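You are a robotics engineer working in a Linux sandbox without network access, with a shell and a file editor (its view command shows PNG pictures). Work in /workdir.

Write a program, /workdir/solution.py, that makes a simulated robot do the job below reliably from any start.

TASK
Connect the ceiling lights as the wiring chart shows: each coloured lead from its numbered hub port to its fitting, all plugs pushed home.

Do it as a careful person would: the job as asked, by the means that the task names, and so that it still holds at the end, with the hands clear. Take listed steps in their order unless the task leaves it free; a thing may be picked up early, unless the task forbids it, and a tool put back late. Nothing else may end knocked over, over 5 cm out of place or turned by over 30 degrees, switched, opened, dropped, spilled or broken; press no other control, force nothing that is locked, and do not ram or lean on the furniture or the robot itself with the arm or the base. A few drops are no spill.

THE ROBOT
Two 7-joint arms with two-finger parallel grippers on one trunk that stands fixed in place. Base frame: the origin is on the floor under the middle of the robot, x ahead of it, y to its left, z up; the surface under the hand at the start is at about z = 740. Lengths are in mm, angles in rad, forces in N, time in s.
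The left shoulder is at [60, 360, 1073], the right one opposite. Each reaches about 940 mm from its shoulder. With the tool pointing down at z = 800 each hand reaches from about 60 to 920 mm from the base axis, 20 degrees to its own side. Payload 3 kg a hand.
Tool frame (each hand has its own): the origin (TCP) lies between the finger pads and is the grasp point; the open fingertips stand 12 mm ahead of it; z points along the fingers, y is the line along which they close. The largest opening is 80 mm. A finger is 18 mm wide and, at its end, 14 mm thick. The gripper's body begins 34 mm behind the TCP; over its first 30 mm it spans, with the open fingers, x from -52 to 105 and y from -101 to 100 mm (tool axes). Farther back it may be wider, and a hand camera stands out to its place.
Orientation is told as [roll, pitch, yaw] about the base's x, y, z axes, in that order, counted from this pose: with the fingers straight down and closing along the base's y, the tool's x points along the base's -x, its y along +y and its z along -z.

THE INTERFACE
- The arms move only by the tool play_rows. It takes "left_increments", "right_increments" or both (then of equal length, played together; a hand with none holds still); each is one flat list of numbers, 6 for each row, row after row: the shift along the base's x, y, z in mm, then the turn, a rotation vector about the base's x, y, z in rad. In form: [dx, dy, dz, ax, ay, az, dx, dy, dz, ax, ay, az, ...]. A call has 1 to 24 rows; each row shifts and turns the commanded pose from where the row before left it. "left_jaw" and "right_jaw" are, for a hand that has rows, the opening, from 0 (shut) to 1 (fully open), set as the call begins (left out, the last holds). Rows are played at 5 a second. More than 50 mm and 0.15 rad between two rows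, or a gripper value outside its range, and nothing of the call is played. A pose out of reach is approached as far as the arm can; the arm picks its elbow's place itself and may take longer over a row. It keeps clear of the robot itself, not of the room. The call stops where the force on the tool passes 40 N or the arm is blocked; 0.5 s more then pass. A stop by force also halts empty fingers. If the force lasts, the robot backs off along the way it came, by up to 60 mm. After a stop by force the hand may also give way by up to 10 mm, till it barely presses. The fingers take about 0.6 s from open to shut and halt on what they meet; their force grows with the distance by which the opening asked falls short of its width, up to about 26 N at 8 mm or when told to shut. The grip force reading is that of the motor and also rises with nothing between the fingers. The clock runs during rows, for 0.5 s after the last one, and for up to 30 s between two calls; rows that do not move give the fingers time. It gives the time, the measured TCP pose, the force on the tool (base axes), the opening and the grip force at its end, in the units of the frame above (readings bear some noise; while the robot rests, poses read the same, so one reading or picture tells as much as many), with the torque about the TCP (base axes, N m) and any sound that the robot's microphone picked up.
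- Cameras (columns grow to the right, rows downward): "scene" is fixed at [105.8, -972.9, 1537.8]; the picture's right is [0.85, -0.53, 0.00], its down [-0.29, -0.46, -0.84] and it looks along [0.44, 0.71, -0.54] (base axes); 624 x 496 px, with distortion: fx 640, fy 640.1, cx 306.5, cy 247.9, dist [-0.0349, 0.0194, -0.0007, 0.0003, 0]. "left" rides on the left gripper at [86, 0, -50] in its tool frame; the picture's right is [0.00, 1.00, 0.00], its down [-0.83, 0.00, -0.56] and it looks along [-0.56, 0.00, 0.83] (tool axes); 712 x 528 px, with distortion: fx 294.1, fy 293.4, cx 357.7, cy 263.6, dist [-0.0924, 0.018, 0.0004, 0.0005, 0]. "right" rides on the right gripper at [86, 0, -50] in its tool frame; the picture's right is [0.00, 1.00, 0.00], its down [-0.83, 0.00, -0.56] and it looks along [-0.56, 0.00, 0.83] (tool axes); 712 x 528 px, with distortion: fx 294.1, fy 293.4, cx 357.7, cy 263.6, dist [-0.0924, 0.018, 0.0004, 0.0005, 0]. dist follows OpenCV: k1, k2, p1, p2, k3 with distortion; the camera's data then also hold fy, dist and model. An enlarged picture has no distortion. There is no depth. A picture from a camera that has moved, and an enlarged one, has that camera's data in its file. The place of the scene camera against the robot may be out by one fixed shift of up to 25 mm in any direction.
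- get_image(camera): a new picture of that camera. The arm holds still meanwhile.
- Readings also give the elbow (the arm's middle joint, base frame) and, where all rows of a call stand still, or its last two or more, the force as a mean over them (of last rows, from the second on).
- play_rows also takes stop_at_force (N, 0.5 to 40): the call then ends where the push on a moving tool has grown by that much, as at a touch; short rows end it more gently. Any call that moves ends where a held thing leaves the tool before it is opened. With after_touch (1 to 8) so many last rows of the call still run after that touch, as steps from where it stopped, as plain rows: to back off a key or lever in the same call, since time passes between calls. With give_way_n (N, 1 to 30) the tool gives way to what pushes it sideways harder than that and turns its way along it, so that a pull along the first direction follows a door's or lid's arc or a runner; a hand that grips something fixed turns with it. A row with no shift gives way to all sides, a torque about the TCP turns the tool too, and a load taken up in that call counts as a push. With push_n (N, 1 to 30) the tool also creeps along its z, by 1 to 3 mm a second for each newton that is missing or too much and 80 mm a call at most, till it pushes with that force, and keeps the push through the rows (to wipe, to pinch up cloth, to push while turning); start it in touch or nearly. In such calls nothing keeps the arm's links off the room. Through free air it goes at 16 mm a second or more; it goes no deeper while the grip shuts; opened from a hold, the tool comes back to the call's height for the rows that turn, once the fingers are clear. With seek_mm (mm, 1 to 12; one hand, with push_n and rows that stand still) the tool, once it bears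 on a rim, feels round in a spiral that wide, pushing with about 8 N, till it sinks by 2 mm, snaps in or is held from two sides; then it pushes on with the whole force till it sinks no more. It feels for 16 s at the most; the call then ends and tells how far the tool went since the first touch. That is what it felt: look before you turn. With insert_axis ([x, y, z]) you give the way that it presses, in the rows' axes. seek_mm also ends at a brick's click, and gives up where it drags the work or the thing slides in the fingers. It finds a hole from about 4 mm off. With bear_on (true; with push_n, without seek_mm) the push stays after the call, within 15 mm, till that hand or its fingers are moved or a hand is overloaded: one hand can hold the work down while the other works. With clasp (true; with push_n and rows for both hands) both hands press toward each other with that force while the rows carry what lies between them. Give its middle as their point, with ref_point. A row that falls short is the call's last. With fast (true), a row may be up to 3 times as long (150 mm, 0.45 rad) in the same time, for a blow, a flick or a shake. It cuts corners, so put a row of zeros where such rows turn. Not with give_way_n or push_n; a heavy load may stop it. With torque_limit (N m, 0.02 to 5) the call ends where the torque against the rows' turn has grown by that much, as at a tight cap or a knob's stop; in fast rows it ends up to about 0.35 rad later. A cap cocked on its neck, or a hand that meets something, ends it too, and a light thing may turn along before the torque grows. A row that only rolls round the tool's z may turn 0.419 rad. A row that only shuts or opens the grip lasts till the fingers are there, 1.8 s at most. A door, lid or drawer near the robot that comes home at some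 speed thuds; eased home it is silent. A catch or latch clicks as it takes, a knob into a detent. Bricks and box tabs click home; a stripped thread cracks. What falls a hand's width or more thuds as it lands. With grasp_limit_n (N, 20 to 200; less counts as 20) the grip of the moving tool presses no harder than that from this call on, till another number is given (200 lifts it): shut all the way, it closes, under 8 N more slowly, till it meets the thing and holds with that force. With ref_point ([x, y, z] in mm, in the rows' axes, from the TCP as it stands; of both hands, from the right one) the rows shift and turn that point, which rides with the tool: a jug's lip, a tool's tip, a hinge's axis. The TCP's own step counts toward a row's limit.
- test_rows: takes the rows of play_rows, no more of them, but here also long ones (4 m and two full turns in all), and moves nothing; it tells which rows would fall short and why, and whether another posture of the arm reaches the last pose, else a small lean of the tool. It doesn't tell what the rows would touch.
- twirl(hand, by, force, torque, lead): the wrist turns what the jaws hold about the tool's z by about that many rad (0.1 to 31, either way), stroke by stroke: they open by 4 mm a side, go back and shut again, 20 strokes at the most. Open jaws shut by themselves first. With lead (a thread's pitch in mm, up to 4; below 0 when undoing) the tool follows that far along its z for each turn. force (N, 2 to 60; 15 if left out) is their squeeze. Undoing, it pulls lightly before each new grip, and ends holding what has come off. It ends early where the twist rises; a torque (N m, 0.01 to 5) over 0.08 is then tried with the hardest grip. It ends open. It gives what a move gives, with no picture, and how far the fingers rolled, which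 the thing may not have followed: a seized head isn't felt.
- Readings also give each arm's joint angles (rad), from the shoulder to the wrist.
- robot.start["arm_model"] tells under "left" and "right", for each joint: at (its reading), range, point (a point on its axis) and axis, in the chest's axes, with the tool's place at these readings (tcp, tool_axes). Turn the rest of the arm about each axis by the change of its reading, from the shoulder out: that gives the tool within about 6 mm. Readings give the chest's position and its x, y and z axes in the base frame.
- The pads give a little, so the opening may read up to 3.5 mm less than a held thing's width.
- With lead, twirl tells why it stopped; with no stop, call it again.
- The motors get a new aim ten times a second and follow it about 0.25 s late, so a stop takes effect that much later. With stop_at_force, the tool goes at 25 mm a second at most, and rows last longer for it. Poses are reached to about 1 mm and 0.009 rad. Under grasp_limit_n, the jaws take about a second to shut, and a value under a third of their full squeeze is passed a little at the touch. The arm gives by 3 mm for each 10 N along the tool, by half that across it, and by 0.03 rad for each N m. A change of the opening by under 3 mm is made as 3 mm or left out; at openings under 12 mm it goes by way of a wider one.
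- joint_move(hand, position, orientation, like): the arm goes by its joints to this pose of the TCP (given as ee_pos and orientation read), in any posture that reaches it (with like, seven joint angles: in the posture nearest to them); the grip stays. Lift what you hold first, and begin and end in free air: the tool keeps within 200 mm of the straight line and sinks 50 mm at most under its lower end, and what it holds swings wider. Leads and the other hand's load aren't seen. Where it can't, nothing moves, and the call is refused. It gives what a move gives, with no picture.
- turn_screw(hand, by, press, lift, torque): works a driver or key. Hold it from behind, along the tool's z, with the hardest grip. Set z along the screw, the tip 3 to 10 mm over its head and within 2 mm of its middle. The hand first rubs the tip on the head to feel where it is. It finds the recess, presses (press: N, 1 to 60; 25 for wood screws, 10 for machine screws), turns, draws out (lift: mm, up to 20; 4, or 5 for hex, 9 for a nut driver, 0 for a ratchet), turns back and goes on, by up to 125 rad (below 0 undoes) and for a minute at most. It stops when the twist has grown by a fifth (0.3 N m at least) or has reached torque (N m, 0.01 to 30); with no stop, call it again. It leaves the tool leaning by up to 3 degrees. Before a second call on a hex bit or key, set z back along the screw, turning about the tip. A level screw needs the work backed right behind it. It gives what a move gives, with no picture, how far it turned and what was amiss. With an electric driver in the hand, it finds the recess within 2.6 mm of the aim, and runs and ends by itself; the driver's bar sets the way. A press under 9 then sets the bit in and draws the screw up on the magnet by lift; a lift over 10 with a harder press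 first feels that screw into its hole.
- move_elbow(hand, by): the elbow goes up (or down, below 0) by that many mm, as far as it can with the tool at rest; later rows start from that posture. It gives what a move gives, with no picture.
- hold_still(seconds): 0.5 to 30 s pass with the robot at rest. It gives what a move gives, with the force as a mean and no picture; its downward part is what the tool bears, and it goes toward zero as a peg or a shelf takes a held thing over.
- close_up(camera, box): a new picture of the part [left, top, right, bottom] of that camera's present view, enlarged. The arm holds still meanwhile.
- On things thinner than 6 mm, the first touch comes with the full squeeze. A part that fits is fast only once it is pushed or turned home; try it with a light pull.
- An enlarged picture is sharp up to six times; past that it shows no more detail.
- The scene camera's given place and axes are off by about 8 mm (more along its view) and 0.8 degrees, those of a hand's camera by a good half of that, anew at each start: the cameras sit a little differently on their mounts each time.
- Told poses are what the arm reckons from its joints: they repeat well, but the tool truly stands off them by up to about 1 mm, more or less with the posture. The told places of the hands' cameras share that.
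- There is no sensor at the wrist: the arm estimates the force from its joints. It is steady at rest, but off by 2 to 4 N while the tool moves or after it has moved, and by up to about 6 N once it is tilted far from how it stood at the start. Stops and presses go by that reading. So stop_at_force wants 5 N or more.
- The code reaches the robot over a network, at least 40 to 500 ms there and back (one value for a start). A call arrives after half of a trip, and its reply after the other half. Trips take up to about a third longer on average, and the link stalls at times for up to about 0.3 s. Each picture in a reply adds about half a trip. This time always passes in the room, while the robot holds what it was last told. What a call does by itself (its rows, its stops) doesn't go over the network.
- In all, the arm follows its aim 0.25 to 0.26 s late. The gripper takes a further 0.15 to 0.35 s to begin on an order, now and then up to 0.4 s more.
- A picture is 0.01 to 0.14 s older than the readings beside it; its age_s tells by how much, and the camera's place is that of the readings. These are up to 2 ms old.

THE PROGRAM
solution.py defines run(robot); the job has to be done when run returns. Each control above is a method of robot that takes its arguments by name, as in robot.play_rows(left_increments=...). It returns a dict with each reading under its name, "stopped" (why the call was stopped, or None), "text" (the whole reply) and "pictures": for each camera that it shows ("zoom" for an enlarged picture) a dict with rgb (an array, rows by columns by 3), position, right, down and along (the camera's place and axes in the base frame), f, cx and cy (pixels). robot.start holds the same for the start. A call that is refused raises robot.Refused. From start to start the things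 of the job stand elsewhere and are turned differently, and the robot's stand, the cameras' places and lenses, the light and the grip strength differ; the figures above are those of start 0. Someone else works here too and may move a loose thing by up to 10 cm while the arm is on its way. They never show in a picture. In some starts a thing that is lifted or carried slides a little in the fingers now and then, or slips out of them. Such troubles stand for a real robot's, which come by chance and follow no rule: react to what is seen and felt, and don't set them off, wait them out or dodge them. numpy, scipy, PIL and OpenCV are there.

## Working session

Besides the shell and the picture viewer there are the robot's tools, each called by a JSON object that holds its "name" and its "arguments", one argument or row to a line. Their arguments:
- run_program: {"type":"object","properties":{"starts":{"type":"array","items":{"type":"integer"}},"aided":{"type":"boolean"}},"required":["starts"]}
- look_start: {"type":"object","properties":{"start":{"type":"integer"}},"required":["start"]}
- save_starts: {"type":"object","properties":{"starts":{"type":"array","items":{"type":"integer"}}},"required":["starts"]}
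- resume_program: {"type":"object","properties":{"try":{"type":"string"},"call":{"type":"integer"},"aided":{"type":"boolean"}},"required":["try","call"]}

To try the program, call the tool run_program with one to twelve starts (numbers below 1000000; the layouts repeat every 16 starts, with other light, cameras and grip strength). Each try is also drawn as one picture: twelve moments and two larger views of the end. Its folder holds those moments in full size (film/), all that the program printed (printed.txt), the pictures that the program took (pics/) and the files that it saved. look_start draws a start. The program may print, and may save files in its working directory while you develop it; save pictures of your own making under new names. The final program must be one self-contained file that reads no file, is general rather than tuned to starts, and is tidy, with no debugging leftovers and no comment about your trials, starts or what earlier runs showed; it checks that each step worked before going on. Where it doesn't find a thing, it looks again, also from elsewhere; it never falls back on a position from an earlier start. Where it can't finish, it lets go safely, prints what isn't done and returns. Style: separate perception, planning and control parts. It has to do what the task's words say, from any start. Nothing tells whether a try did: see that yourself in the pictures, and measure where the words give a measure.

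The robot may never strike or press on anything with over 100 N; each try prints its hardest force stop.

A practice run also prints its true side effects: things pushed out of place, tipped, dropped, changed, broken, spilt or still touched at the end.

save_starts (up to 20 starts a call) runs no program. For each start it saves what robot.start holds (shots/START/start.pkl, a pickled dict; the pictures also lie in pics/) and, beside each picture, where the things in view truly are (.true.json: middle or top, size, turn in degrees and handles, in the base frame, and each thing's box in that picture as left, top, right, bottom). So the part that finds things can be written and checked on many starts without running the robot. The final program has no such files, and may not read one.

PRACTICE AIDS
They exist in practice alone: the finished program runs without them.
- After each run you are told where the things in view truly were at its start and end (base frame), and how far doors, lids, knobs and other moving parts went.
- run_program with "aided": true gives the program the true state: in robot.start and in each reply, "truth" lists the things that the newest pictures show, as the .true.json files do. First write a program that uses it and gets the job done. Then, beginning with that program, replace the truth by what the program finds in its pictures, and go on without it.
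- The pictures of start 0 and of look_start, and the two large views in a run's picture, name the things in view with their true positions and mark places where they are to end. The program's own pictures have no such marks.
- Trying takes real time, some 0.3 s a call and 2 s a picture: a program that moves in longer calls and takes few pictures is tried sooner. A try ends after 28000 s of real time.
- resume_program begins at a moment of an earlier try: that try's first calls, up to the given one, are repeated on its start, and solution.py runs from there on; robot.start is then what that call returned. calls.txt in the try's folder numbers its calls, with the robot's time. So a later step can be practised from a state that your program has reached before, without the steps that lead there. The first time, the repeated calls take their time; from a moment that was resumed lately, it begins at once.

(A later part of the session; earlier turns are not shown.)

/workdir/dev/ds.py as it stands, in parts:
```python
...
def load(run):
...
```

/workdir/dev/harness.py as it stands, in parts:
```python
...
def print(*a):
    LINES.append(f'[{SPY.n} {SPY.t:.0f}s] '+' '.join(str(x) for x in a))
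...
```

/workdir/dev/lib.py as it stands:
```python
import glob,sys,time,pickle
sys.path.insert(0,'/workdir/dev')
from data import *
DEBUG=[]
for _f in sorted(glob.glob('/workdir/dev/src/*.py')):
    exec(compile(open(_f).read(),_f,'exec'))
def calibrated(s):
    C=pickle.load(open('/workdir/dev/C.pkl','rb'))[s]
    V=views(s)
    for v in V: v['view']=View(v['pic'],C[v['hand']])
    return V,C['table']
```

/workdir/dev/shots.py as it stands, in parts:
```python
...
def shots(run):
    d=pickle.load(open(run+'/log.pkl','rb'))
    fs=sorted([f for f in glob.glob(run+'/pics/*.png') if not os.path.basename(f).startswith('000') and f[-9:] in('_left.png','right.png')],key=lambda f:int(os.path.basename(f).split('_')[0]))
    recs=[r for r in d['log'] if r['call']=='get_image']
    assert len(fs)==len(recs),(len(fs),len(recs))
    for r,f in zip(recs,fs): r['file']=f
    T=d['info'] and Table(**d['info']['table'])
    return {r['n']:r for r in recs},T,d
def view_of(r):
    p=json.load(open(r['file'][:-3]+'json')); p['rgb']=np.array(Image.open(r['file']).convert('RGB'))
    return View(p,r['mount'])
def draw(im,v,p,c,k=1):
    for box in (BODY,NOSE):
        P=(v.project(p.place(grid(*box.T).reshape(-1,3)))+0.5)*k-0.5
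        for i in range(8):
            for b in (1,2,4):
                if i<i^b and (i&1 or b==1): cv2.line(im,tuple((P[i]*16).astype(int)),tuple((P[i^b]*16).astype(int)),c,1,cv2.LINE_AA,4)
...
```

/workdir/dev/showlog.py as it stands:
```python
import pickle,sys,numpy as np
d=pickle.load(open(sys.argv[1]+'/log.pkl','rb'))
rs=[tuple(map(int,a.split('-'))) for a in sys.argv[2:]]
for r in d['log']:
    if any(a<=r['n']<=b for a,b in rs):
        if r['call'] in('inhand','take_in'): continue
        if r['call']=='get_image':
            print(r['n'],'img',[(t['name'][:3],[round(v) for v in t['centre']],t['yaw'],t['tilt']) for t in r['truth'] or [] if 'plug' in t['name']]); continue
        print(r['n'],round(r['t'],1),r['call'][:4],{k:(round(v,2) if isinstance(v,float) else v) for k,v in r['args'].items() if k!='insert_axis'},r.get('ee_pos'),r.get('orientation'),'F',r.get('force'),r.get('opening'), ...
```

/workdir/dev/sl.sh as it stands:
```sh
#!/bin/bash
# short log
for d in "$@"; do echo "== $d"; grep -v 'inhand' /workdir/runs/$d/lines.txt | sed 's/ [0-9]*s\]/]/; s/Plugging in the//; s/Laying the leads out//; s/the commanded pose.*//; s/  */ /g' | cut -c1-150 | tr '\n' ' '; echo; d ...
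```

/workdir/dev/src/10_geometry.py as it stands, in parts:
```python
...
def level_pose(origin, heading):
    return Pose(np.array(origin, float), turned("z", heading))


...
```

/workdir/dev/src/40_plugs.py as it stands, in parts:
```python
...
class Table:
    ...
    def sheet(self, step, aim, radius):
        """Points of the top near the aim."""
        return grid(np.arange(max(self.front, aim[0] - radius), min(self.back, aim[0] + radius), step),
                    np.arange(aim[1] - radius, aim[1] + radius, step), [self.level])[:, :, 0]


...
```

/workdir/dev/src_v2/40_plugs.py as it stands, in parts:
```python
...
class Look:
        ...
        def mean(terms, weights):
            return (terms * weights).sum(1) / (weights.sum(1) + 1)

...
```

{"name": "run_program", "arguments": {
  "starts": [34,35,36,37,38,39,40,41],
  "aided": true
}}

```text
start 34: the program ran to its end; ended at 830 s after 381 calls; force stops 0; side effects: none; picture: runs/028_start34/film.png
truly, at the start (base frame, mm): white lead middle [550.0, -200.0, 743.0]; white plug middle [644.0, -78.0, 749.0], turned -27.0 degrees; white plug middle [592.0, -52.0, 749.0], turned -27.0 degrees; red lead middle [831.0, -429.0, 744.0]; red plug middle [678.0, -410.0, 749.0], turned 93.0 degrees; red plug middle [682.0, -467.0, 749.0], turned 93.0 degrees; blue lead middle [743.0, 433.0, 744.0]; blue plug middle [590.0, 434.0, 749.0], turned 100.0 degrees; blue plug middle [600.0, 377.0, 749.0], turned 101.0 degrees; black lead middle [649.0, 291.0, 744.0]; black plug middle [633.0, 140.0, 749.0], turned -162.0 degrees; black plug middle [688.0, 158.0, 749.0], turned -162.0 degrees
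truly, at the end (base frame, mm): white lead middle [612.0, 120.0, 753.0]; white plug middle [761.0, 78.0, 770.0], turned -90.0 degrees; white plug middle [761.0, 182.0, 769.0], turned -90.0 degrees; red lead middle [626.0, 163.0, 757.0]; red plug middle [761.0, 26.0, 770.0], turned -90.0 degrees; red plug middle [761.0, 297.0, 770.0], turned -90.0 degrees; blue lead middle [627.0, -162.0, 756.0]; blue plug middle [761.0, -297.0, 770.0], turned -90.0 degrees; blue plug middle [761.0, -26.0, 770.0], turned -89.0 degrees; black lead middle [621.0, -99.0, 754.0]; black plug middle [761.0, -182.0, 770.0], turned -90.0 degrees; black plug middle [761.0, -78.0, 770.0], turned -90.0 degrees
cpu 116 seated 8 troubles 0 ALL HOME

start 35: the program ran to its end; ended at 790 s after 380 calls; force stops 0; side effects: none; picture: runs/028_start35/film.png
truly, at the start (base frame, mm): white lead middle [690.0, -203.0, 744.0]; white plug middle [679.0, -49.0, 749.0], turned 15.0 degrees; white plug middle [623.0, -64.0, 749.0], turned 15.0 degrees; red lead middle [807.0, -378.0, 744.0]; red plug middle [651.0, -394.0, 749.0], turned 124.0 degrees; red plug middle [683.0, -442.0, 749.0], turned 124.0 degrees; blue lead middle [822.0, 483.0, 744.0]; blue plug middle [668.0, 476.0, 749.0], turned 103.0 degrees; blue plug middle [682.0, 420.0, 749.0], turned 103.0 degrees; black lead middle [569.0, 189.0, 744.0]; black plug middle [597.0, 37.0, 749.0], turned -159.0 degrees; black plug middle [651.0, 59.0, 749.0], turned -159.0 degrees
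truly, at the end (base frame, mm): white lead middle [612.0, 123.0, 754.0]; white plug middle [761.0, 78.0, 770.0], turned -90.0 degrees; white plug middle [761.0, 182.0, 770.0], turned -90.0 degrees; red lead middle [629.0, 174.0, 757.0]; red plug middle [761.0, 26.0, 770.0], turned -90.0 degrees; red plug middle [761.0, 297.0, 770.0], turned -89.0 degrees; blue lead middle [626.0, -161.0, 757.0]; blue plug middle [761.0, -297.0, 770.0], turned -91.0 degrees; blue plug middle [761.0, -26.0, 770.0], turned -90.0 degrees; black lead middle [612.0, -122.0, 754.0]; black plug middle [761.0, -182.0, 770.0], turned -90.0 degrees; black plug middle [761.0, -78.0, 770.0], turned -90.0 degrees
cpu 117 seated 8 troubles 0 ALL HOME

start 36: the program ran to its end; ended at 828 s after 393 calls; force stops 0; side effects: none; picture: runs/028_start36/film.png
truly, at the start (base frame, mm): white lead middle [733.0, -232.0, 744.0]; white plug middle [721.0, -75.0, 749.0], turned 24.0 degrees; white plug middle [668.0, -99.0, 749.0], turned 24.0 degrees; red lead middle [786.0, -589.0, 744.0]; red plug middle [684.0, -474.0, 749.0], turned 52.0 degrees; red plug middle [649.0, -520.0, 749.0], turned 52.0 degrees; blue lead middle [843.0, 335.0, 744.0]; blue plug middle [731.0, 436.0, 749.0], turned 54.0 degrees; blue plug middle [697.0, 389.0, 749.0], turned 54.0 degrees; black lead middle [679.0, 218.0, 744.0]; black plug middle [681.0, 64.0, 749.0], turned -168.0 degrees; black plug middle [738.0, 76.0, 749.0], turned -168.0 degrees
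truly, at the end (base frame, mm): white lead middle [612.0, 88.0, 753.0]; white plug middle [761.0, 28.0, 770.0], turned -90.0 degrees; white plug middle [761.0, 132.0, 770.0], turned -90.0 degrees; red lead middle [626.0, 113.0, 758.0]; red plug middle [761.0, -24.0, 769.0], turned -90.0 degrees; red plug middle [761.0, 247.0, 770.0], turned -90.0 degrees; blue lead middle [627.0, -215.0, 757.0]; blue plug middle [761.0, -347.0, 770.0], turned -91.0 degrees; blue plug middle [761.0, -76.0, 770.0], turned -90.0 degrees; black lead middle [612.0, -172.0, 753.0]; black plug middle [761.0, -232.0, 770.0], turned -90.0 degrees; black plug middle [761.0, -128.0, 770.0], turned -90.0 degrees
cpu 134 seated 8 troubles 0 ALL HOME

start 37: the program ran to its end; ended at 842 s after 387 calls; force stops 0; side effects: none; picture: runs/028_start37/film.png
truly, at the start (base frame, mm): white lead middle [654.0, -312.0, 744.0]; white plug middle [698.0, -162.0, 749.0], turned 0.0 degrees; white plug middle [640.0, -163.0, 749.0], turned 0.0 degrees; red lead middle [815.0, -484.0, 744.0]; red plug middle [672.0, -429.0, 749.0], turned 80.0 degrees; red plug middle [661.0, -486.0, 749.0], turned 80.0 degrees; blue lead middle [741.0, 472.0, 744.0]; blue plug middle [591.0, 439.0, 749.0], turned 113.0 degrees; blue plug middle [614.0, 385.0, 749.0], turned 113.0 degrees; black lead middle [642.0, 285.0, 744.0]; black plug middle [639.0, 134.0, 749.0], turned -164.0 degrees; black plug middle [694.0, 151.0, 749.0], turned -164.0 degrees
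truly, at the end (base frame, mm): white lead middle [612.0, 132.0, 754.0]; white plug middle [761.0, 78.0, 770.0], turned -89.0 degrees; white plug middle [761.0, 182.0, 771.0], turned -90.0 degrees; red lead middle [626.0, 162.0, 758.0]; red plug middle [761.0, 26.0, 770.0], turned -90.0 degrees; red plug middle [761.0, 297.0, 770.0], turned -89.0 degrees; blue lead middle [626.0, -161.0, 757.0]; blue plug middle [761.0, -297.0, 770.0], turned -91.0 degrees; blue plug middle [761.0, -26.0, 770.0], turned -90.0 degrees; black lead middle [618.0, -111.0, 753.0]; black plug middle [761.0, -182.0, 770.0], turned -90.0 degrees; black plug middle [761.0, -78.0, 770.0], turned -90.0 degrees
cpu 119 seated 8 troubles 0 ALL HOME

start 38: the program ran to its end; ended at 837 s after 402 calls; force stops 0; side effects: none; picture: runs/028_start38/film.png
truly, at the start (base frame, mm): white lead middle [648.0, -290.0, 744.0]; white plug middle [675.0, -139.0, 749.0], turned 1.0 degrees; white plug middle [617.0, -139.0, 749.0], turned 1.0 degrees; red lead middle [795.0, -510.0, 744.0]; red plug middle [653.0, -453.0, 749.0], turned 79.0 degrees; red plug middle [641.0, -510.0, 749.0], turned 79.0 degrees; blue lead middle [754.0, 327.0, 744.0]; blue plug middle [621.0, 364.0, 749.0], turned 67.0 degrees; blue plug middle [598.0, 311.0, 749.0], turned 67.0 degrees; black lead middle [596.0, 133.0, 744.0]; black plug middle [639.0, -15.0, 749.0], turned -153.0 degrees; black plug middle [691.0, 11.0, 749.0], turned -153.0 degrees
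truly, at the end (base frame, mm): white lead middle [612.0, 70.0, 754.0]; white plug middle [761.0, 28.0, 770.0], turned -90.0 degrees; white plug middle [761.0, 132.0, 770.0], turned -89.0 degrees; red lead middle [626.0, 112.0, 757.0]; red plug middle [761.0, -24.0, 770.0], turned -90.0 degrees; red plug middle [761.0, 247.0, 770.0], turned -89.0 degrees; blue lead middle [630.0, -224.0, 757.0]; blue plug middle [761.0, -347.0, 770.0], turned -90.0 degrees; blue plug middle [761.0, -76.0, 770.0], turned -90.0 degrees; black lead middle [612.0, -173.0, 753.0]; black plug middle [761.0, -232.0, 770.0], turned -90.0 degrees; black plug middle [761.0, -128.0, 770.0], turned -90.0 degrees
cpu 159 seated 8 troubles 1 ALL HOME

start 39: the program ran to its end; ended at 1085 s after 444 calls; force stops 0; side effects: none; picture: runs/028_start39/film.png
truly, at the start (base frame, mm): white lead middle [618.0, -297.0, 744.0]; white plug middle [667.0, -151.0, 749.0], turned -8.0 degrees; white plug middle [610.0, -143.0, 749.0], turned -8.0 degrees; red lead middle [780.0, -379.0, 744.0]; red plug middle [716.0, -250.0, 749.0], turned 85.0 degrees; red plug middle [711.0, -308.0, 749.0], turned 85.0 degrees; blue lead middle [783.0, 407.0, 744.0]; blue plug middle [644.0, 471.0, 749.0], turned 75.0 degrees; blue plug middle [629.0, 415.0, 749.0], turned 75.0 degrees; black lead middle [712.0, 164.0, 744.0]; black plug middle [639.0, 29.0, 749.0], turned 162.0 degrees; black plug middle [694.0, 11.0, 749.0], turned 162.0 degrees
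truly, at the end (base frame, mm): white lead middle [612.0, 142.0, 755.0]; white plug middle [761.0, 79.0, 770.0], turned -92.0 degrees; white plug middle [761.0, 182.0, 770.0], turned -90.0 degrees; red lead middle [687.0, 150.0, 758.0]; red plug middle [760.0, 27.0, 770.0], turned -92.0 degrees; red plug middle [761.0, 296.0, 770.0], turned -87.0 degrees; blue lead middle [626.0, -163.0, 757.0]; blue plug middle [761.0, -297.0, 770.0], turned -90.0 degrees; blue plug middle [761.0, -26.0, 770.0], turned -89.0 degrees; black lead middle [612.0, -122.0, 753.0]; black plug middle [761.0, -182.0, 770.0], turned -90.0 degrees; black plug middle [761.0, -78.0, 770.0], turned -91.0 degrees
cpu 155 seated 8 troubles 1 ALL HOME

start 40: the program ran to its end; ended at 867 s after 387 calls; force stops 0; side effects: none; picture: runs/028_start40/film.png
truly, at the start (base frame, mm): white lead middle [649.0, -277.0, 744.0]; white plug middle [730.0, -146.0, 749.0], turned -21.0 degrees; white plug middle [676.0, -125.0, 749.0], turned -21.0 degrees; red lead middle [816.0, -422.0, 744.0]; red plug middle [664.0, -401.0, 749.0], turned 93.0 degrees; red plug middle [667.0, -459.0, 749.0], turned 93.0 degrees; blue lead middle [825.0, 431.0, 744.0]; blue plug middle [673.0, 418.0, 749.0], turned 106.0 degrees; blue plug middle [688.0, 362.0, 749.0], turned 106.0 degrees; black lead middle [589.0, 256.0, 744.0]; black plug middle [660.0, 119.0, 749.0], turned -142.0 degrees; black plug middle [706.0, 155.0, 749.0], turned -142.0 degrees
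truly, at the end (base frame, mm): white lead middle [612.0, 121.0, 753.0]; white plug middle [761.0, 78.0, 770.0], turned -90.0 degrees; white plug middle [761.0, 182.0, 770.0], turned -90.0 degrees; red lead middle [626.0, 163.0, 757.0]; red plug middle [761.0, 26.0, 770.0], turned -91.0 degrees; red plug middle [761.0, 297.0, 770.0], turned -89.0 degrees; blue lead middle [627.0, -162.0, 757.0]; blue plug middle [761.0, -297.0, 770.0], turned -90.0 degrees; blue plug middle [761.0, -26.0, 770.0], turned -90.0 degrees; black lead middle [612.0, -122.0, 754.0]; black plug middle [761.0, -182.0, 770.0], turned -90.0 degrees; black plug middle [761.0, -78.0, 770.0], turned -90.0 degrees
cpu 116 seated 8 troubles 0 ALL HOME

start 41: the program ran to its end; ended at 931 s after 429 calls; force stops 0; side effects: none; picture: runs/028_start41/film.png
truly, at the start (base frame, mm): white lead middle [660.0, -302.0, 744.0]; white plug middle [668.0, -144.0, 749.0], turned 21.0 degrees; white plug middle [614.0, -165.0, 749.0], turned 21.0 degrees; red lead middle [846.0, -401.0, 744.0]; red plug middle [726.0, -308.0, 749.0], turned 77.0 degrees; red plug middle [716.0, -365.0, 749.0], turned 79.0 degrees; blue lead middle [795.0, 373.0, 744.0]; blue plug middle [674.0, 417.0, 749.0], turned 55.0 degrees; blue plug middle [640.0, 370.0, 749.0], turned 55.0 degrees; black lead middle [621.0, 253.0, 744.0]; black plug middle [669.0, 107.0, 749.0], turned -151.0 degrees; black plug middle [720.0, 135.0, 749.0], turned -151.0 degrees
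truly, at the end (base frame, mm): white lead middle [617.0, 161.0, 756.0]; white plug middle [761.0, 78.0, 770.0], turned -91.0 degrees; white plug middle [761.0, 182.0, 770.0], turned -90.0 degrees; red lead middle [636.0, 176.0, 757.0]; red plug middle [761.0, 26.0, 770.0], turned -90.0 degrees; red plug middle [761.0, 297.0, 770.0], turned -90.0 degrees; blue lead middle [632.0, -177.0, 758.0]; blue plug middle [761.0, -297.0, 770.0], turned -90.0 degrees; blue plug middle [761.0, -26.0, 770.0], turned -89.0 degrees; black lead middle [612.0, -123.0, 754.0]; black plug middle [761.0, -182.0, 771.0], turned -90.0 degrees; black plug middle [761.0, -78.0, 770.0], turned -90.0 degrees
cpu 136 seated 8 troubles 1 ALL HOME
```

```bash
cd /workdir; dev/sl.sh 028_start38 028_start39 028_start41 | sed 's/check [^[]*//g; s/\[[-0-9., ]*, [-0-9., ]*\]//g' | cut -c1-3500; grep -h ': ' runs/028*/lines.txt
```

```text
== 028_start38
[35] gather white  [27. 0.] [44] carry white to [ 652. -134. 750.] [60] gather black  [-24. -12.] [70] carry black to [ 652. -244. 750.] [87] carry white to [651. 141. 750.] [110] gather blue  [11. 25.] [119] !! white [788. 293. 762.] 0.66 (, 170, 90) [123] !! white [787. 293. 759.] 0.71 (, 166, 90) [127] !! white [789. 292. 762.] 0.71 (, 167, 90) [131] carry blue to [ 652. -134. 750.] [150] gather red  [ 5. 26.] [159] carry red to [652. 31. 750.] [177] free blue  [ 0. -26.] [186] insert blue the presence sensor  [199] gap 5.0 0 -0.6 snap [206] insert blue port 3  [220] gap 7.6 0 -1.7 snap [227] free red  [-1. 26.] [232] red lead: the plug was not under the fingertips [235] free red  [ 1. -26.] [244] insert red the exit sign  [257] gap 10.8 1 -2.1 snap [263] insert red port 2  [277] gap 3.7 0 -2.3 snap [284] free white  [ 0. -26.] [294] insert white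 port 1  [308] gap 12.1 1 -1.9 snap [314] insert white the white downlight  [327] gap 11.8 1 -1.8 snap [334] free black  [-0. 26.] [343] insert black port 4  [356] gap 7.2 0 -0.9 snap [363] insert black the black downlight  [376] gap 6.3 0 -1.6 snap [383] [385] [387] [389] [391] [393] [396] [398] [402] All leads are connected. [402] ALL HOME 
== 028_start39
[35] gather black  [-25. 8.] [45] carry black to [652. 29. 750.] [61] gather white  [26. -4.] [71] carry white to [652. 194. 750.] [89] carry black to [ 652. -191. 750.] [106] gather red  [-11. 7.] [115] gather red  [ -8. -15.] [124] gather red  [-10. 17.] [133] carry red to [652. 84. 750.] [152] gather blue  [ 7. 26.] [161] carry blue to [652. -81. 750.] [179] free blue  [ -0. -26.] [189] insert blue the presence sensor  [202] gap 4.7 0 -1.4 snap [209] insert blue port 3  [223] gap 11.6 1 5.4 0 5.1  [223] no snap [229] gap 10.3 1 -0.9 snap [235] free red  [ 1. -26.] [245] insert red the exit sign  [258] gap 11.0 1 -0.4 snap [264] free red  [ -9. -24.] [273] insert red port 2  [287] gap 12.3 1 5.9 0 5.6  [287] no snap [293] gap 10.6 1 1.1 snap [300] free black  [-0. 26.] [309] insert black port 4  [322] gap 13.0 1 -0.2 snap [328] insert black the black downlight  [341] gap 13.5 1 -0.8 snap [348] free white  [ -0. -26.] [357] free white  [ 1. 26.] [366] insert white port 1  [380] gap 11.0 1 -1.0 snap [386] insert white the white downlight  [392] white lead: the fingers met something on the way down [396] free white  [-9. 10.] [405] insert white the white downlight  [418] gap 4.0 0 -2.2 snap [425] [427] [429] [431] [433] [436] [438] [440] [444] All leads are connected. [444] ALL HOME 
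== 028_start41
[36] gather black  [-8. 6.] [45] gather black  [-30. -7.] [54] carry black to [653. 83. 749.] [72] gather white  [25. 10.] [82] !! red [ 718. -302. 754.] 0.82 (, -8, 90) [82] carry white to [652. 193. 749.] [100] carry black to [ 653. -192. 749.] [117] gather red  [-8. -7.] [126] gather red  [-10. -32.] [137] carry red to [653. 83. 749.] [156] gather blue  [16. 22.] [165] carry blue to [653. -82. 749.] [183] free blue  [ 1. -26.] [193] insert blue the presence sensor  [207] gap 11.9 1 5.0 0 4.7  [207] no snap [213] gap 11.4 1 -0.2 snap [219] insert blue port 3  [233] gap 11.9 1 5.5 0 5.3  [233] no snap [239] gap 13.4 1 0.4 snap [245] free red  [ -1. -38.] [255] insert red the exit sign  [268] gap 6.6 0 -1.4 snap [275] insert red port 2  [289] gap 6.7 0 -0.9 snap [296] free white  [ 0. -26.] [305] insert white port 1  [318] gap 9.5 1 -1.4 snap [324] insert white the white downlight  [337] gap 10.1 1 -1.2 snap [344] free black  [ 0. 26.] [353] insert black port 4  [361] black lead: the right arm was stopped in row 4 (right hand): the held thing left the tool;  [365] free black  [-0. 14.] [374] insert black port 4  [387] gap 9.9 1 -1.5 snap [392] insert black the black downlight  [404] gap 9.9 1 -0.9 snap [410] [412] [414] [416] [418] [421] [423] [425] [429] All leads are connected. [429] ALL HOME 
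[232 513s] Plugging in the red lead: the plug was not under the fingertips
[392 982s] Plugging in the white lead: the fingers met something on the way down
[361 812s] Plugging in the black lead: the right arm was stopped in row 4 (right hand): the held thing left the tool; the commanded pose is now the measured one
```

{"name": "run_program", "arguments": {
  "starts": [43,44,45,46,49,65],
  "aided": true
}}

```text
start 43: the program ran to its end; ended at 862 s after 388 calls; force stops 0; side effects: none; picture: runs/029_start43/film.png
truly, at the start (base frame, mm): white lead middle [708.0, -300.0, 744.0]; white plug middle [664.0, -152.0, 749.0], turned 27.0 degrees; white plug middle [613.0, -179.0, 749.0], turned 27.0 degrees; red lead middle [744.0, -567.0, 744.0]; red plug middle [626.0, -468.0, 749.0], turned 61.0 degrees; red plug middle [597.0, -518.0, 749.0], turned 61.0 degrees; blue lead middle [837.0, 400.0, 744.0]; blue plug middle [684.0, 401.0, 749.0], turned 100.0 degrees; blue plug middle [694.0, 344.0, 749.0], turned 100.0 degrees; black lead middle [687.0, 241.0, 744.0]; black plug middle [685.0, 107.0, 749.0], turned 169.0 degrees; black plug middle [742.0, 96.0, 749.0], turned 169.0 degrees
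truly, at the end (base frame, mm): white lead middle [612.0, 72.0, 754.0]; white plug middle [761.0, 28.0, 770.0], turned -90.0 degrees; white plug middle [761.0, 132.0, 771.0], turned -90.0 degrees; red lead middle [625.0, 113.0, 757.0]; red plug middle [761.0, -24.0, 770.0], turned -91.0 degrees; red plug middle [761.0, 247.0, 770.0], turned -89.0 degrees; blue lead middle [627.0, -212.0, 758.0]; blue plug middle [761.0, -347.0, 770.0], turned -90.0 degrees; blue plug middle [761.0, -76.0, 770.0], turned -90.0 degrees; black lead middle [618.0, -209.0, 754.0]; black plug middle [761.0, -232.0, 770.0], turned -90.0 degrees; black plug middle [761.0, -128.0, 770.0], turned -90.0 degrees
cpu 105 seated 8 troubles 0 ALL HOME

start 44: the program ran to its end; ended at 834 s after 403 calls; force stops 0; side effects: none; picture: runs/029_start44/film.png
truly, at the start (base frame, mm): white lead middle [608.0, -251.0, 744.0]; white plug middle [707.0, -133.0, 749.0], turned -29.0 degrees; white plug middle [656.0, -104.0, 749.0], turned -29.0 degrees; red lead middle [797.0, -463.0, 744.0]; red plug middle [643.0, -465.0, 749.0], turned 102.0 degrees; red plug middle [655.0, -522.0, 749.0], turned 102.0 degrees; blue lead middle [743.0, 339.0, 744.0]; blue plug middle [596.0, 373.0, 749.0], turned 83.0 degrees; blue plug middle [590.0, 315.0, 749.0], turned 83.0 degrees; black lead middle [627.0, 185.0, 744.0]; black plug middle [691.0, 45.0, 749.0], turned -145.0 degrees; black plug middle [738.0, 78.0, 749.0], turned -145.0 degrees
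truly, at the end (base frame, mm): white lead middle [612.0, 71.0, 754.0]; white plug middle [761.0, 28.0, 770.0], turned -90.0 degrees; white plug middle [761.0, 132.0, 770.0], turned -90.0 degrees; red lead middle [626.0, 113.0, 757.0]; red plug middle [761.0, -24.0, 770.0], turned -90.0 degrees; red plug middle [761.0, 247.0, 770.0], turned -90.0 degrees; blue lead middle [627.0, -215.0, 757.0]; blue plug middle [761.0, -346.0, 770.0], turned -91.0 degrees; blue plug middle [761.0, -76.0, 770.0], turned -90.0 degrees; black lead middle [612.0, -171.0, 753.0]; black plug middle [761.0, -232.0, 770.0], turned -90.0 degrees; black plug middle [761.0, -128.0, 770.0], turned -90.0 degrees
cpu 122 seated 8 troubles 1 ALL HOME

start 45: the program ran to its end; ended at 946 s after 400 calls; force stops 0; side effects: none; picture: runs/029_start45/film.png
truly, at the start (base frame, mm): white lead middle [695.0, -292.0, 744.0]; white plug middle [647.0, -145.0, 749.0], turned 29.0 degrees; white plug middle [596.0, -173.0, 749.0], turned 29.0 degrees; red lead middle [801.0, -554.0, 744.0]; red plug middle [656.0, -504.0, 749.0], turned 82.0 degrees; red plug middle [648.0, -561.0, 749.0], turned 82.0 degrees; blue lead middle [803.0, 355.0, 744.0]; blue plug middle [649.0, 347.0, 749.0], turned 104.0 degrees; blue plug middle [663.0, 290.0, 749.0], turned 104.0 degrees; black lead middle [652.0, 184.0, 744.0]; black plug middle [648.0, 36.0, 749.0], turned -170.0 degrees; black plug middle [705.0, 46.0, 749.0], turned -170.0 degrees
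truly, at the end (base frame, mm): white lead middle [612.0, 21.0, 754.0]; white plug middle [761.0, -22.0, 770.0], turned -90.0 degrees; white plug middle [761.0, 82.0, 770.0], turned -89.0 degrees; red lead middle [626.0, 63.0, 757.0]; red plug middle [761.0, -74.0, 770.0], turned -91.0 degrees; red plug middle [761.0, 197.0, 770.0], turned -89.0 degrees; blue lead middle [626.0, -261.0, 758.0]; blue plug middle [761.0, -397.0, 770.0], turned -91.0 degrees; blue plug middle [761.0, -126.0, 770.0], turned -89.0 degrees; black lead middle [616.0, -221.0, 753.0]; black plug middle [761.0, -282.0, 770.0], turned -90.0 degrees; black plug middle [761.0, -178.0, 770.0], turned -90.0 degrees
cpu 112 seated 8 troubles 0 ALL HOME

start 46: the program ran to its end; ended at 923 s after 392 calls; force stops 0; side effects: none; picture: runs/029_start46/film.png
truly, at the start (base frame, mm): white lead middle [592.0, -211.0, 744.0]; white plug middle [696.0, -97.0, 749.0], turned -31.0 degrees; white plug middle [646.0, -66.0, 749.0], turned -31.0 degrees; red lead middle [788.0, -397.0, 744.0]; red plug middle [635.0, -371.0, 749.0], turned 94.0 degrees; red plug middle [639.0, -428.0, 749.0], turned 94.0 degrees; blue lead middle [732.0, 457.0, 744.0]; blue plug middle [585.0, 412.0, 749.0], turned 118.0 degrees; blue plug middle [613.0, 360.0, 749.0], turned 118.0 degrees; black lead middle [662.0, 174.0, 744.0]; black plug middle [648.0, 21.0, 749.0], turned -174.0 degrees; black plug middle [706.0, 26.0, 749.0], turned -174.0 degrees
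truly, at the end (base frame, mm): white lead middle [612.0, 121.0, 753.0]; white plug middle [761.0, 78.0, 770.0], turned -90.0 degrees; white plug middle [761.0, 182.0, 769.0], turned -90.0 degrees; red lead middle [626.0, 165.0, 757.0]; red plug middle [761.0, 26.0, 770.0], turned -91.0 degrees; red plug middle [761.0, 296.0, 770.0], turned -89.0 degrees; blue lead middle [626.0, -162.0, 758.0]; blue plug middle [761.0, -297.0, 770.0], turned -90.0 degrees; blue plug middle [761.0, -26.0, 770.0], turned -89.0 degrees; black lead middle [611.0, -122.0, 753.0]; black plug middle [761.0, -182.0, 769.0], turned -90.0 degrees; black plug middle [760.0, -78.0, 770.0], turned -90.0 degrees
cpu 118 seated 8 troubles 0 ALL HOME

start 49: the program ran to its end; ended at 917 s after 413 calls; force stops 0; side effects: none; picture: runs/029_start49/film.png
truly, at the start (base frame, mm): white lead middle [677.0, -289.0, 744.0]; white plug middle [694.0, -136.0, 749.0], turned 31.0 degrees; white plug middle [645.0, -166.0, 749.0], turned 32.0 degrees; red lead middle [843.0, -299.0, 785.0]; red plug middle [716.0, -315.0, 749.0], turned 109.0 degrees; red plug middle [735.0, -369.0, 749.0], turned 109.0 degrees; blue lead middle [842.0, 385.0, 744.0]; blue plug middle [716.0, 363.0, 749.0], turned 89.0 degrees; blue plug middle [715.0, 305.0, 749.0], turned 89.0 degrees; black lead middle [705.0, 142.0, 744.0]; black plug middle [678.0, -10.0, 749.0], turned -179.0 degrees; black plug middle [736.0, -9.0, 749.0], turned -179.0 degrees
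truly, at the end (base frame, mm): white lead middle [625.0, 174.0, 755.0]; white plug middle [761.0, 78.0, 770.0], turned -90.0 degrees; white plug middle [761.0, 182.0, 770.0], turned -89.0 degrees; red lead middle [641.0, 159.0, 780.0]; red plug middle [761.0, 26.0, 769.0], turned -90.0 degrees; red plug middle [761.0, 297.0, 770.0], turned -89.0 degrees; blue lead middle [641.0, -167.0, 757.0]; blue plug middle [761.0, -296.0, 770.0], turned -91.0 degrees; blue plug middle [761.0, -26.0, 770.0], turned -90.0 degrees; black lead middle [614.0, -149.0, 754.0]; black plug middle [761.0, -182.0, 770.0], turned -90.0 degrees; black plug middle [761.0, -78.0, 770.0], turned -90.0 degrees
cpu 129 seated 8 troubles 0 ALL HOME

start 65: the program ran to its end; ended at 967 s after 452 calls; force stops 0; side effects: none; picture: runs/029_start65/film.png
truly, at the start (base frame, mm): white lead middle [677.0, -289.0, 744.0]; white plug middle [694.0, -136.0, 749.0], turned 31.0 degrees; white plug middle [645.0, -166.0, 749.0], turned 32.0 degrees; red lead middle [843.0, -299.0, 785.0]; red plug middle [716.0, -315.0, 749.0], turned 109.0 degrees; red plug middle [735.0, -369.0, 749.0], turned 109.0 degrees; blue lead middle [842.0, 385.0, 744.0]; blue plug middle [716.0, 363.0, 749.0], turned 89.0 degrees; blue plug middle [715.0, 305.0, 749.0], turned 89.0 degrees; black lead middle [705.0, 142.0, 744.0]; black plug middle [678.0, -10.0, 749.0], turned -179.0 degrees; black plug middle [736.0, -9.0, 749.0], turned -179.0 degrees
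truly, at the end (base frame, mm): white lead middle [626.0, 175.0, 755.0]; white plug middle [761.0, 78.0, 770.0], turned -90.0 degrees; white plug middle [761.0, 182.0, 770.0], turned -90.0 degrees; red lead middle [641.0, 161.0, 785.0]; red plug middle [761.0, 26.0, 769.0], turned -91.0 degrees; red plug middle [761.0, 297.0, 770.0], turned -89.0 degrees; blue lead middle [640.0, -169.0, 757.0]; blue plug middle [761.0, -297.0, 770.0], turned -91.0 degrees; blue plug middle [761.0, -26.0, 770.0], turned -90.0 degrees; black lead middle [615.0, -152.0, 754.0]; black plug middle [761.0, -182.0, 770.0], turned -90.0 degrees; black plug middle [761.0, -78.0, 770.0], turned -89.0 degrees
cpu 154 seated 8 troubles 1 ALL HOME
```

```bash
cd /workdir; ls runs | tail -8; grep -H ': \|!!\|no snap' runs/029*/lines.txt runs/028*/lines.txt | sed 's/runs\///; s/\/lines.txt//' | cut -c1-170; dev/sl.sh 029_start65 | sed 's/check [^[]*//g; s/\[[-0-9., ]*, [-0-9., ]*\]//g' | cut -c1-2500
```

```text
028_start40
028_start41
029_start43
029_start44
029_start45
029_start46
029_start49
029_start65
029_start44:[162 350s]    !! white [645. 163. 755.] 0.67 ([-7.0, 6.7, 5.8], 11, 90)
029_start44:[234 513s] Plugging in the blue lead: the plug was not under the fingertips
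029_start45:[44 99s]    !! black [701.  37. 753.] 0.84 ([-4.4, -8.6, 4.3], -11, 90)
029_start45:[222 551s]    no snap
029_start49:[193 454s]    !! red [652.  68. 755.] 0.81 ([1.5, -0.1, -1.1], -2, 107)
029_start49:[203 481s]    !! red [651.  41. 755.] 0.84 ([0.7, -0.2, -1.1], -1, 107)
029_start49:[222 525s]    !! red [645.  31. 758.] 0.88 ([-0.2, -0.2, 2.3], -1, 107)
029_start65:[87 191s] Laying out the white lead: neither arm can make the move
029_start65:[202 452s]    !! red [651.  68. 755.] 0.83 ([0.8, 0.6, -1.5], 3, 107)
029_start65:[211 476s]    !! red [651.  68. 755.] 0.83 ([0.8, 0.8, -1.5], 3, 107)
029_start65:[231 519s]    !! red [651.  68. 755.] 0.83 ([0.6, 0.6, -1.5], 3, 107)
029_start65:[245 557s]    no snap
029_start65:[257 579s]    !! red [651.  67. 755.] 0.8 ([1.0, -0.2, -1.5], -2, 107)
029_start65:[267 604s]    !! red [650.  41. 755.] 0.85 ([0.6, -0.3, -1.5], 0, 107)
029_start65:[286 650s]    !! red [643.  27. 758.] 0.89 ([0.3, -0.8, 2.0], -1, 107)
029_start65:[379 836s]    no snap
028_start36:[243 558s]    no snap
028_start38:[119 253s]    !! white [788. 293. 762.] 0.66 ([136.2, 137.0, 12.6], 170, 90)
028_start38:[123 265s]    !! white [787. 293. 759.] 0.71 ([135.2, 137.0, 9.6], 166, 90)
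028_start38:[127 277s]    !! white [789. 292. 762.] 0.71 ([137.0, 136.4, 12.6], 167, 90)
028_start38:[232 513s] Plugging in the red lead: the plug was not under the fingertips
028_start39:[223 583s]    no snap
028_start39:[287 746s]    no snap
028_start39:[392 982s] Plugging in the white lead: the fingers met something on the way down
028_start41:[82 179s]    !! red [ 718. -302.  754.] 0.82 ([-8.0, 5.8, 5.5], -8, 90)
028_start41:[207 488s]    no snap
028_start41:[233 550s]    no snap
028_start41:[361 812s] Plugging in the black lead: the right arm was stopped in row 4 (right hand): the held thing left the tool; the commanded pose is now the measured o
== 029_start65
[37] gather white  [-23. -14.] [48] gather black  [-36. 1.] [58] gather black  [-61. -1.] [68] carry black to [652. -28. 750.] [85] carry white to [652. 192. 750.] [87] Laying out the white lead: neither arm can make the move [91] carry white to [652. 192. 750.] [111] carry black to [ 652. -193. 750.] [129] gather blue  [-19. 13.] [138] gather blue  [-11. -13.] [147] carry blue to [652. -83. 750.] [166] gather red  [-24. -7.] [175] gather red  [-11. -32.] [184] carry red to [652. 82. 750.] [202] !! red [651. 68. 755.] 0.83 (, 3, 107) [202] free blue  [ 1. -26.] [211] !! red [651. 68. 755.] 0.83 (, 3, 107) [211] insert blue the presence sensor  [224] gap 5.9 0 -1.9 snap [231] !! red [651. 68. 755.] 0.83 (, 3, 107) [231] insert blue port 3  [245] gap 9.7 1 2.4 0 2.0  [245] no snap [251] gap 9.1 1 -1.8 snap [257] !! red [651. 67. 755.] 0.8 (, -2, 107) [257] free red  [ 3. -26.] [267] !! red [650. 41. 755.] 0.85 (, 0, 107) [267] insert red the exit sign  [280] gap 12.7 1 -0.9 snap [286] !! red [643. 27. 758.] 0.89 (, -1, 107) [286] insert red port 2  [300] gap 10.7 1 -0.6 snap [307] free white  [ 2. -26.] [316] insert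 white port 1  [329] gap 7.0 0 -0.5 snap [336] insert white the white downlight  [349] gap 12.5 1 0.5 snap [356] free black  [-0. 26.] [365] insert black port 4  [379] gap 10.7 1 4.8 0 4.4  [379] no snap [385] gap 12.2 1 -1.2 snap [391] free black  [-7. 12.] [402] free black  [-21. 31.] [413] insert black the black downlight  [426] gap 5.0 0 -1.0 snap [433] [435] [437] [439] [441] [444] [446] [448] [452] All leads are connected. [452] ALL HOME 
```

```bash
cd /workdir; python dev/showlog.py runs/028_start38 227-235 | cut -c1-420; python dev/showlog.py runs/029_start44 229-237 | cut -c1-420;  python dev/showlog.py runs/029_start65 85-92 | cut -c1-330
```

```text
227 img [('whi', [652, 127, 749], -89.0, 90), ('whi', [652, 156, 749], -91.0, 90), ('red', [654, 18, 749], -88.0, 90), ('red', [652, 46, 749], -90.0, 90), ('blu', [761, -347, 770], -90.0, 90), ('blu', [761, -76, 770], -90.0, 90), ('bla', [651, -258, 749], -89.0, 90), ('bla', [652, -230, 749], -91.0, 90)]
228 504.1 play {'right_jaw': 1.0} [450.3, -519.9, 1050.3] [-0.002, 0.007, 0.002] F [0.8, 0.5, -0.8] 79.7 0.1   
229 504.1 test {} None None F None None None   
230 507.3 play {'left_jaw': 0.0} [646.8, 50.9, 845.5] [0.003, 0.002, 0.0] F [-2.0, -0.4, 3.1] 0.0 23.6   
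231 508.6 play {} [646.3, 53.1, 801.0] [-0.007, -0.004, 0.002] F [-1.8, 1.0, 3.0] 0.0 23.7   
232 512.8 play {'stop_at_force': 6} [647.2, 51.6, 769.5] [0.003, 0.0, 0.0] F [-1.6, 1.6, 8.3] 0.0 22.8   
233 514.5 play {} [647.1, 51.4, 878.4] [0.005, 0.002, 0.0] F [-0.8, 0.0, -1.8] 0.0 23.5   
234 516.5 play {'left_jaw': 1.0} [638.9, 18.2, 895.9] [-0.005, 0.093, 0.696] F [-0.3, -0.2, 2.0] 79.9 0.0   
235 img [('whi', [652, 127, 749], -89.0, 90), ('whi', [652, 156, 749], -91.0, 90), ('red', [654, 18, 749], -88.0, 90), ('red', [652, 46, 749], -91.0, 90), ('blu', [761, -347, 770], -90.0, 90), ('blu', [761, -76, 770], -90.0, 90), ('bla', [651, -258, 749], -89.0, 90), ('bla', [652, -230, 749], -91.0, 90)]
229 501.2 play {'right_jaw': 1.0} [634.1, -131.2, 895.6] [0.0, 0.098, -0.003] F [1.1, -0.4, -1.5] 80.0 0.1   
230 img [('whi', [652, 128, 749], -89.0, 90), ('whi', [652, 156, 749], -91.0, 90), ('red', [761, -24, 770], -90.0, 90), ('red', [761, 247, 770], -90.0, 90), ('blu', [656, -147, 749], -89.0, 90), ('blu', [653, -118, 749], -91.0, 90), ('bla', [653, -257, 749], -89.0, 90), ('bla', [654, -228, 749], -91.0, 90)]
231 501.2 test {} None None F None None None   
232 507.8 play {'right_jaw': 0.0} [650.1, -153.4, 845.2] [0.0, 0.004, 0.0] F [0.1, 0.0, -0.2] 0.0 19.5   
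233 509.0 play {} [650.6, -153.6, 800.8] [-0.002, -0.007, -0.002] F [1.4, 0.1, 1.3] 0.0 18.8   
234 513.2 play {'stop_at_force': 6} [651.0, -152.8, 770.2] [0.005, -0.002, -0.002] F [-0.5, -1.5, 5.3] 0.0 18.6   
235 515.0 play {} [650.2, -153.4, 877.6] [-0.002, 0.003, -0.002] F [0.8, -0.5, -1.2] 0.0 18.7   
236 517.1 play {'right_jaw': 1.0} [641.1, -145.5, 894.8] [-0.002, 0.1, 0.707] F [0.5, -1.0, -3.2] 80.0 0.1   
237 img [('whi', [652, 128, 749], -89.0, 90), ('whi', [652, 156, 749], -91.0, 90), ('red', [761, -24, 770], -90.0, 90), ('red', [761, 247, 770], -90.0, 90), ('blu', [656, -147, 749], -89.0, 90), ('blu', [653, -118, 749], -91.0, 90), ('bla', [653, -257, 749], -89.0, 90), ('bla', [654, -228, 749], -91.0, 90)]
85 img [('whi', [672, -148, 749], 38.0, 90), ('whi', [645, -167, 749], 27.0, 90), ('red', [716, -315, 749], 109.0, 90), ('red', [735, -369, 749], 109.0, 90), ('blu', [716, 363, 749], 89.0, 90), ('blu', [715, 305, 749], 89.0, 90), ('bla', [654, -42, 749], -89.0, 90), ('bla', [652, -14, 749], -91.0, 90)]
86 191.0 test {} None None F None None None   ['row 3 (row 3: the arm is stretched; short by 6.0 mm and 0.768 rad; another posture of the arm reaches the last pose)']
87 191.0 test {} None None F None None None   ['row 2, 3, 4 (row 2: the arm is stretched; short by 4.0 mm and 0.419 rad; another posture of the arm reaches the last pose)']
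88 197.5 play {} [639.9, -158.3, 895.1] [-0.003, 0.098, -0.004] F [-2.3, -1.4, -0.6] 80.0 0.0   
89 201.8 play {'left_jaw': 1.0} [449.0, 520.3, 1050.5] [0.005, 0.005, 0.002] F [-0.6, -1.0, -2.3] 80.0 0.0   
90 204.8 play {'right_jaw': 1.0} [643.0, -170.2, 895.7] [-0.002, 0.101, 0.702] F [-0.5, -0.7, 0.6] 79.6 0.1   
91 img [('whi', [672, -148, 749], 38.0, 90), ('whi', [645, -167, 749], 27.0, 90), ('red', [716, -315, 749], 109.0, 90), ('red', [735, -369, 749], 109.0, 90), ('blu', [716, 363, 749], 89.0, 90), ('blu', [715, 305, 749], 89.0, 90), ('bla', [654, -42, 749], -89.0, 90), ('bla', [652, -14, 749], -91.0, 90)]
92 212.8 play {'right_jaw': 1.0} [449.5, -521.3, 1050.4] [0.004, -0.003, -0.004] F [0.9, -0.6, 1.5] 79.6 0.1   
```

```bash
cd /workdir; cat > dev/t4.py <<'E'
import pickle,glob,numpy as np
np.set_printoptions(precision=2,suppress=True,linewidth=200)
R=[]
for f in sorted(glob.glob('/workdir/runs/02[89]*/log.pkl')):
    d=pickle.load(open(f,'rb')); L=[r for r in d['log']]
    socks=d['info']['sockets']
    for i,r in enumerate(L):
        if r['call']=='inhand':
            img=L[i-1]; c=r['colour']
            fit=r['fit']; prior=r['prior']
            t=min((t for t in img['truth'] if t['name']==c+' plug'),key=lambda t:np.linalg.norm(np.array(t['centre'])-fit[0]))
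            j=i+1
            while j<len(L) and L[j].get('args',{}).get('stop_at_force')!=6: j+=1
            if j>=len(L)-2 or j>i+6: continue
            a=L[j]; b=L[j+1]; k=j+1
            if not b.get('heard') and 'push_n' in L[j+2].get('args',{}): k=j+2
            e=L[k]
            R.append((f.split('/')[3],a['n'],img['hand'],'seek_mm' in b['args'],'snap' in str(e['heard']),*(np.array(e['ee_pos'])-a['ee_pos']),*(np.array(e['orientation'])-a['orientation'])[:2],(e['orientation'][2]-a['orientation'][2]+np.pi)%(2*np.pi)-np.pi,t['tilt']-90,t['yaw']+90))
X=np.array([r[5:] for r in R]); seek=np.array([r[3] for r in R]); ok=np.array([r[4] for r in R]); left=np.array([r[2]=='left' for r in R])
for n,m in (('push',~seek),('seek ok',seek&ok),('seek ok L',seek&ok&left),('seek ok R',seek&ok&~left),('seek bad',seek&~ok)):
    print(n,m.sum(),X[m].mean(0),X[m].std(0))
for r in R:
    if not r[4]: print(r[:4],np.array(r[5:]))
E
python dev/t4.py
```

```text
push 43 [ 7.51  0.07  0.11  0.   -0.01 -0.    0.12  0.02] [1.43 0.37 0.22 0.   0.   0.   0.49 0.51]
seek ok 69 [11.75  0.27  0.36 -0.   -0.03  0.    0.13  0.01] [1.2  0.96 0.91 0.01 0.02 0.01 2.92 0.52]
seek ok L 34 [11.74  0.33  0.34 -0.   -0.03  0.    0.24 -0.03] [1.32 0.91 0.72 0.01 0.02 0.01 1.42 0.57]
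seek ok R 35 [11.76  0.21  0.37  0.   -0.03 -0.    0.03  0.06] [1.06 1.   1.06 0.01 0.02 0.01 3.86 0.47]
seek bad 8 [ 7.01  0.29  4.79 -0.   -0.02 -0.   -0.5  -0.12] [0.56 1.35 1.34 0.01 0.01 0.01 1.41 0.78]
('028_start36', 241, 'right', True) [ 7.1   0.1   7.    0.   -0.02  0.    0.    0.  ]
('028_start39', 221, 'right', True) [ 6.5   0.    6.1   0.01 -0.03 -0.01  0.    0.  ]
('028_start39', 285, 'left', True) [ 6.7   0.    3.7   0.   -0.03  0.01 -4.    0.  ]
('028_start41', 205, 'right', True) [ 7.2   0.    4.6   0.   -0.01 -0.01 -1.   -1.  ]
('028_start41', 231, 'right', True) [ 6.6  -1.8   5.7   0.   -0.01 -0.01  0.    1.  ]
('029_start45', 220, 'right', True) [ 8.    3.    4.4   0.   -0.02 -0.    0.   -1.  ]
('029_start65', 243, 'right', True) [ 7.7  -0.6   2.5  -0.03 -0.04  0.    0.   -1.  ]
('029_start65', 377, 'right', True) [ 6.3   1.6   4.3  -0.01 -0.02 -0.    1.    1.  ]
```

```bash
cd /workdir/dev; cat > t5.py <<'E'
from shots import *
ims=[]
for run,n,c,at in (('028_start38',123,'white',(787,293)),('029_start44',162,'white',(645,163)),('029_start45',44,'black',(701,37)),('028_start41',82,'red',(718,-302))):
    S,T,d=shots('../runs/'+run); r=S[n]; v=view_of(r)
    t=[x for x in d['log'] if x['call']=='take_in' and x['n']==n][0]
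    print(run,t['aim'],[(o.round(),round(h,2),round(float(s),2),k) for o,h,s,k in t['seen']])
    im=v.rgb.copy()
    for o,h,s,k in t['seen']: draw(im,v,level_pose(o,h),(0,255,0))
    ims.append(np.ascontiguousarray(im[::-1,::-1]))
sheet(ims,2,sc=1)
E
python t5.py
```

```text
028_start38 [613.61 347.41 741.04] [(array([607., 333., 750.]), np.float64(2.62), 0.95, 'blue'), (array([620., 363., 750.]), np.float64(2.76), 0.91, 'blue'), (array([651., 156., 750.]), np.float64(-0.0), 0.8, 'white'), (array([787., 293., 759.]), np.float64(2.88), 0.71, 'white')]
029_start44 [594.85 358.2  740.73] [(array([593., 342., 750.]), np.float64(2.91), 0.9, 'blue'), (array([596., 374., 750.]), np.float64(3.02), 0.86, 'blue'), (array([645., 163., 755.]), np.float64(0.18), 0.67, 'white')]
029_start45 [ 621.75 -160.62  739.25] [(array([ 619., -160.,  748.]), np.float64(1.98), 0.93, 'white'), (array([ 647., -146.,  748.]), np.float64(2.09), 0.87, 'white'), (array([701.,  37., 753.]), np.float64(-1.59), 0.84, 'black')]
028_start41 [ 641.32 -153.73  740.41] [(array([ 639., -154.,  749.]), np.float64(1.86), 0.87, 'white'), (array([ 718., -302.,  754.]), np.float64(2.77), 0.82, 'red'), (array([ 669., -143.,  749.]), np.float64(1.96), 0.73, 'white')]
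```

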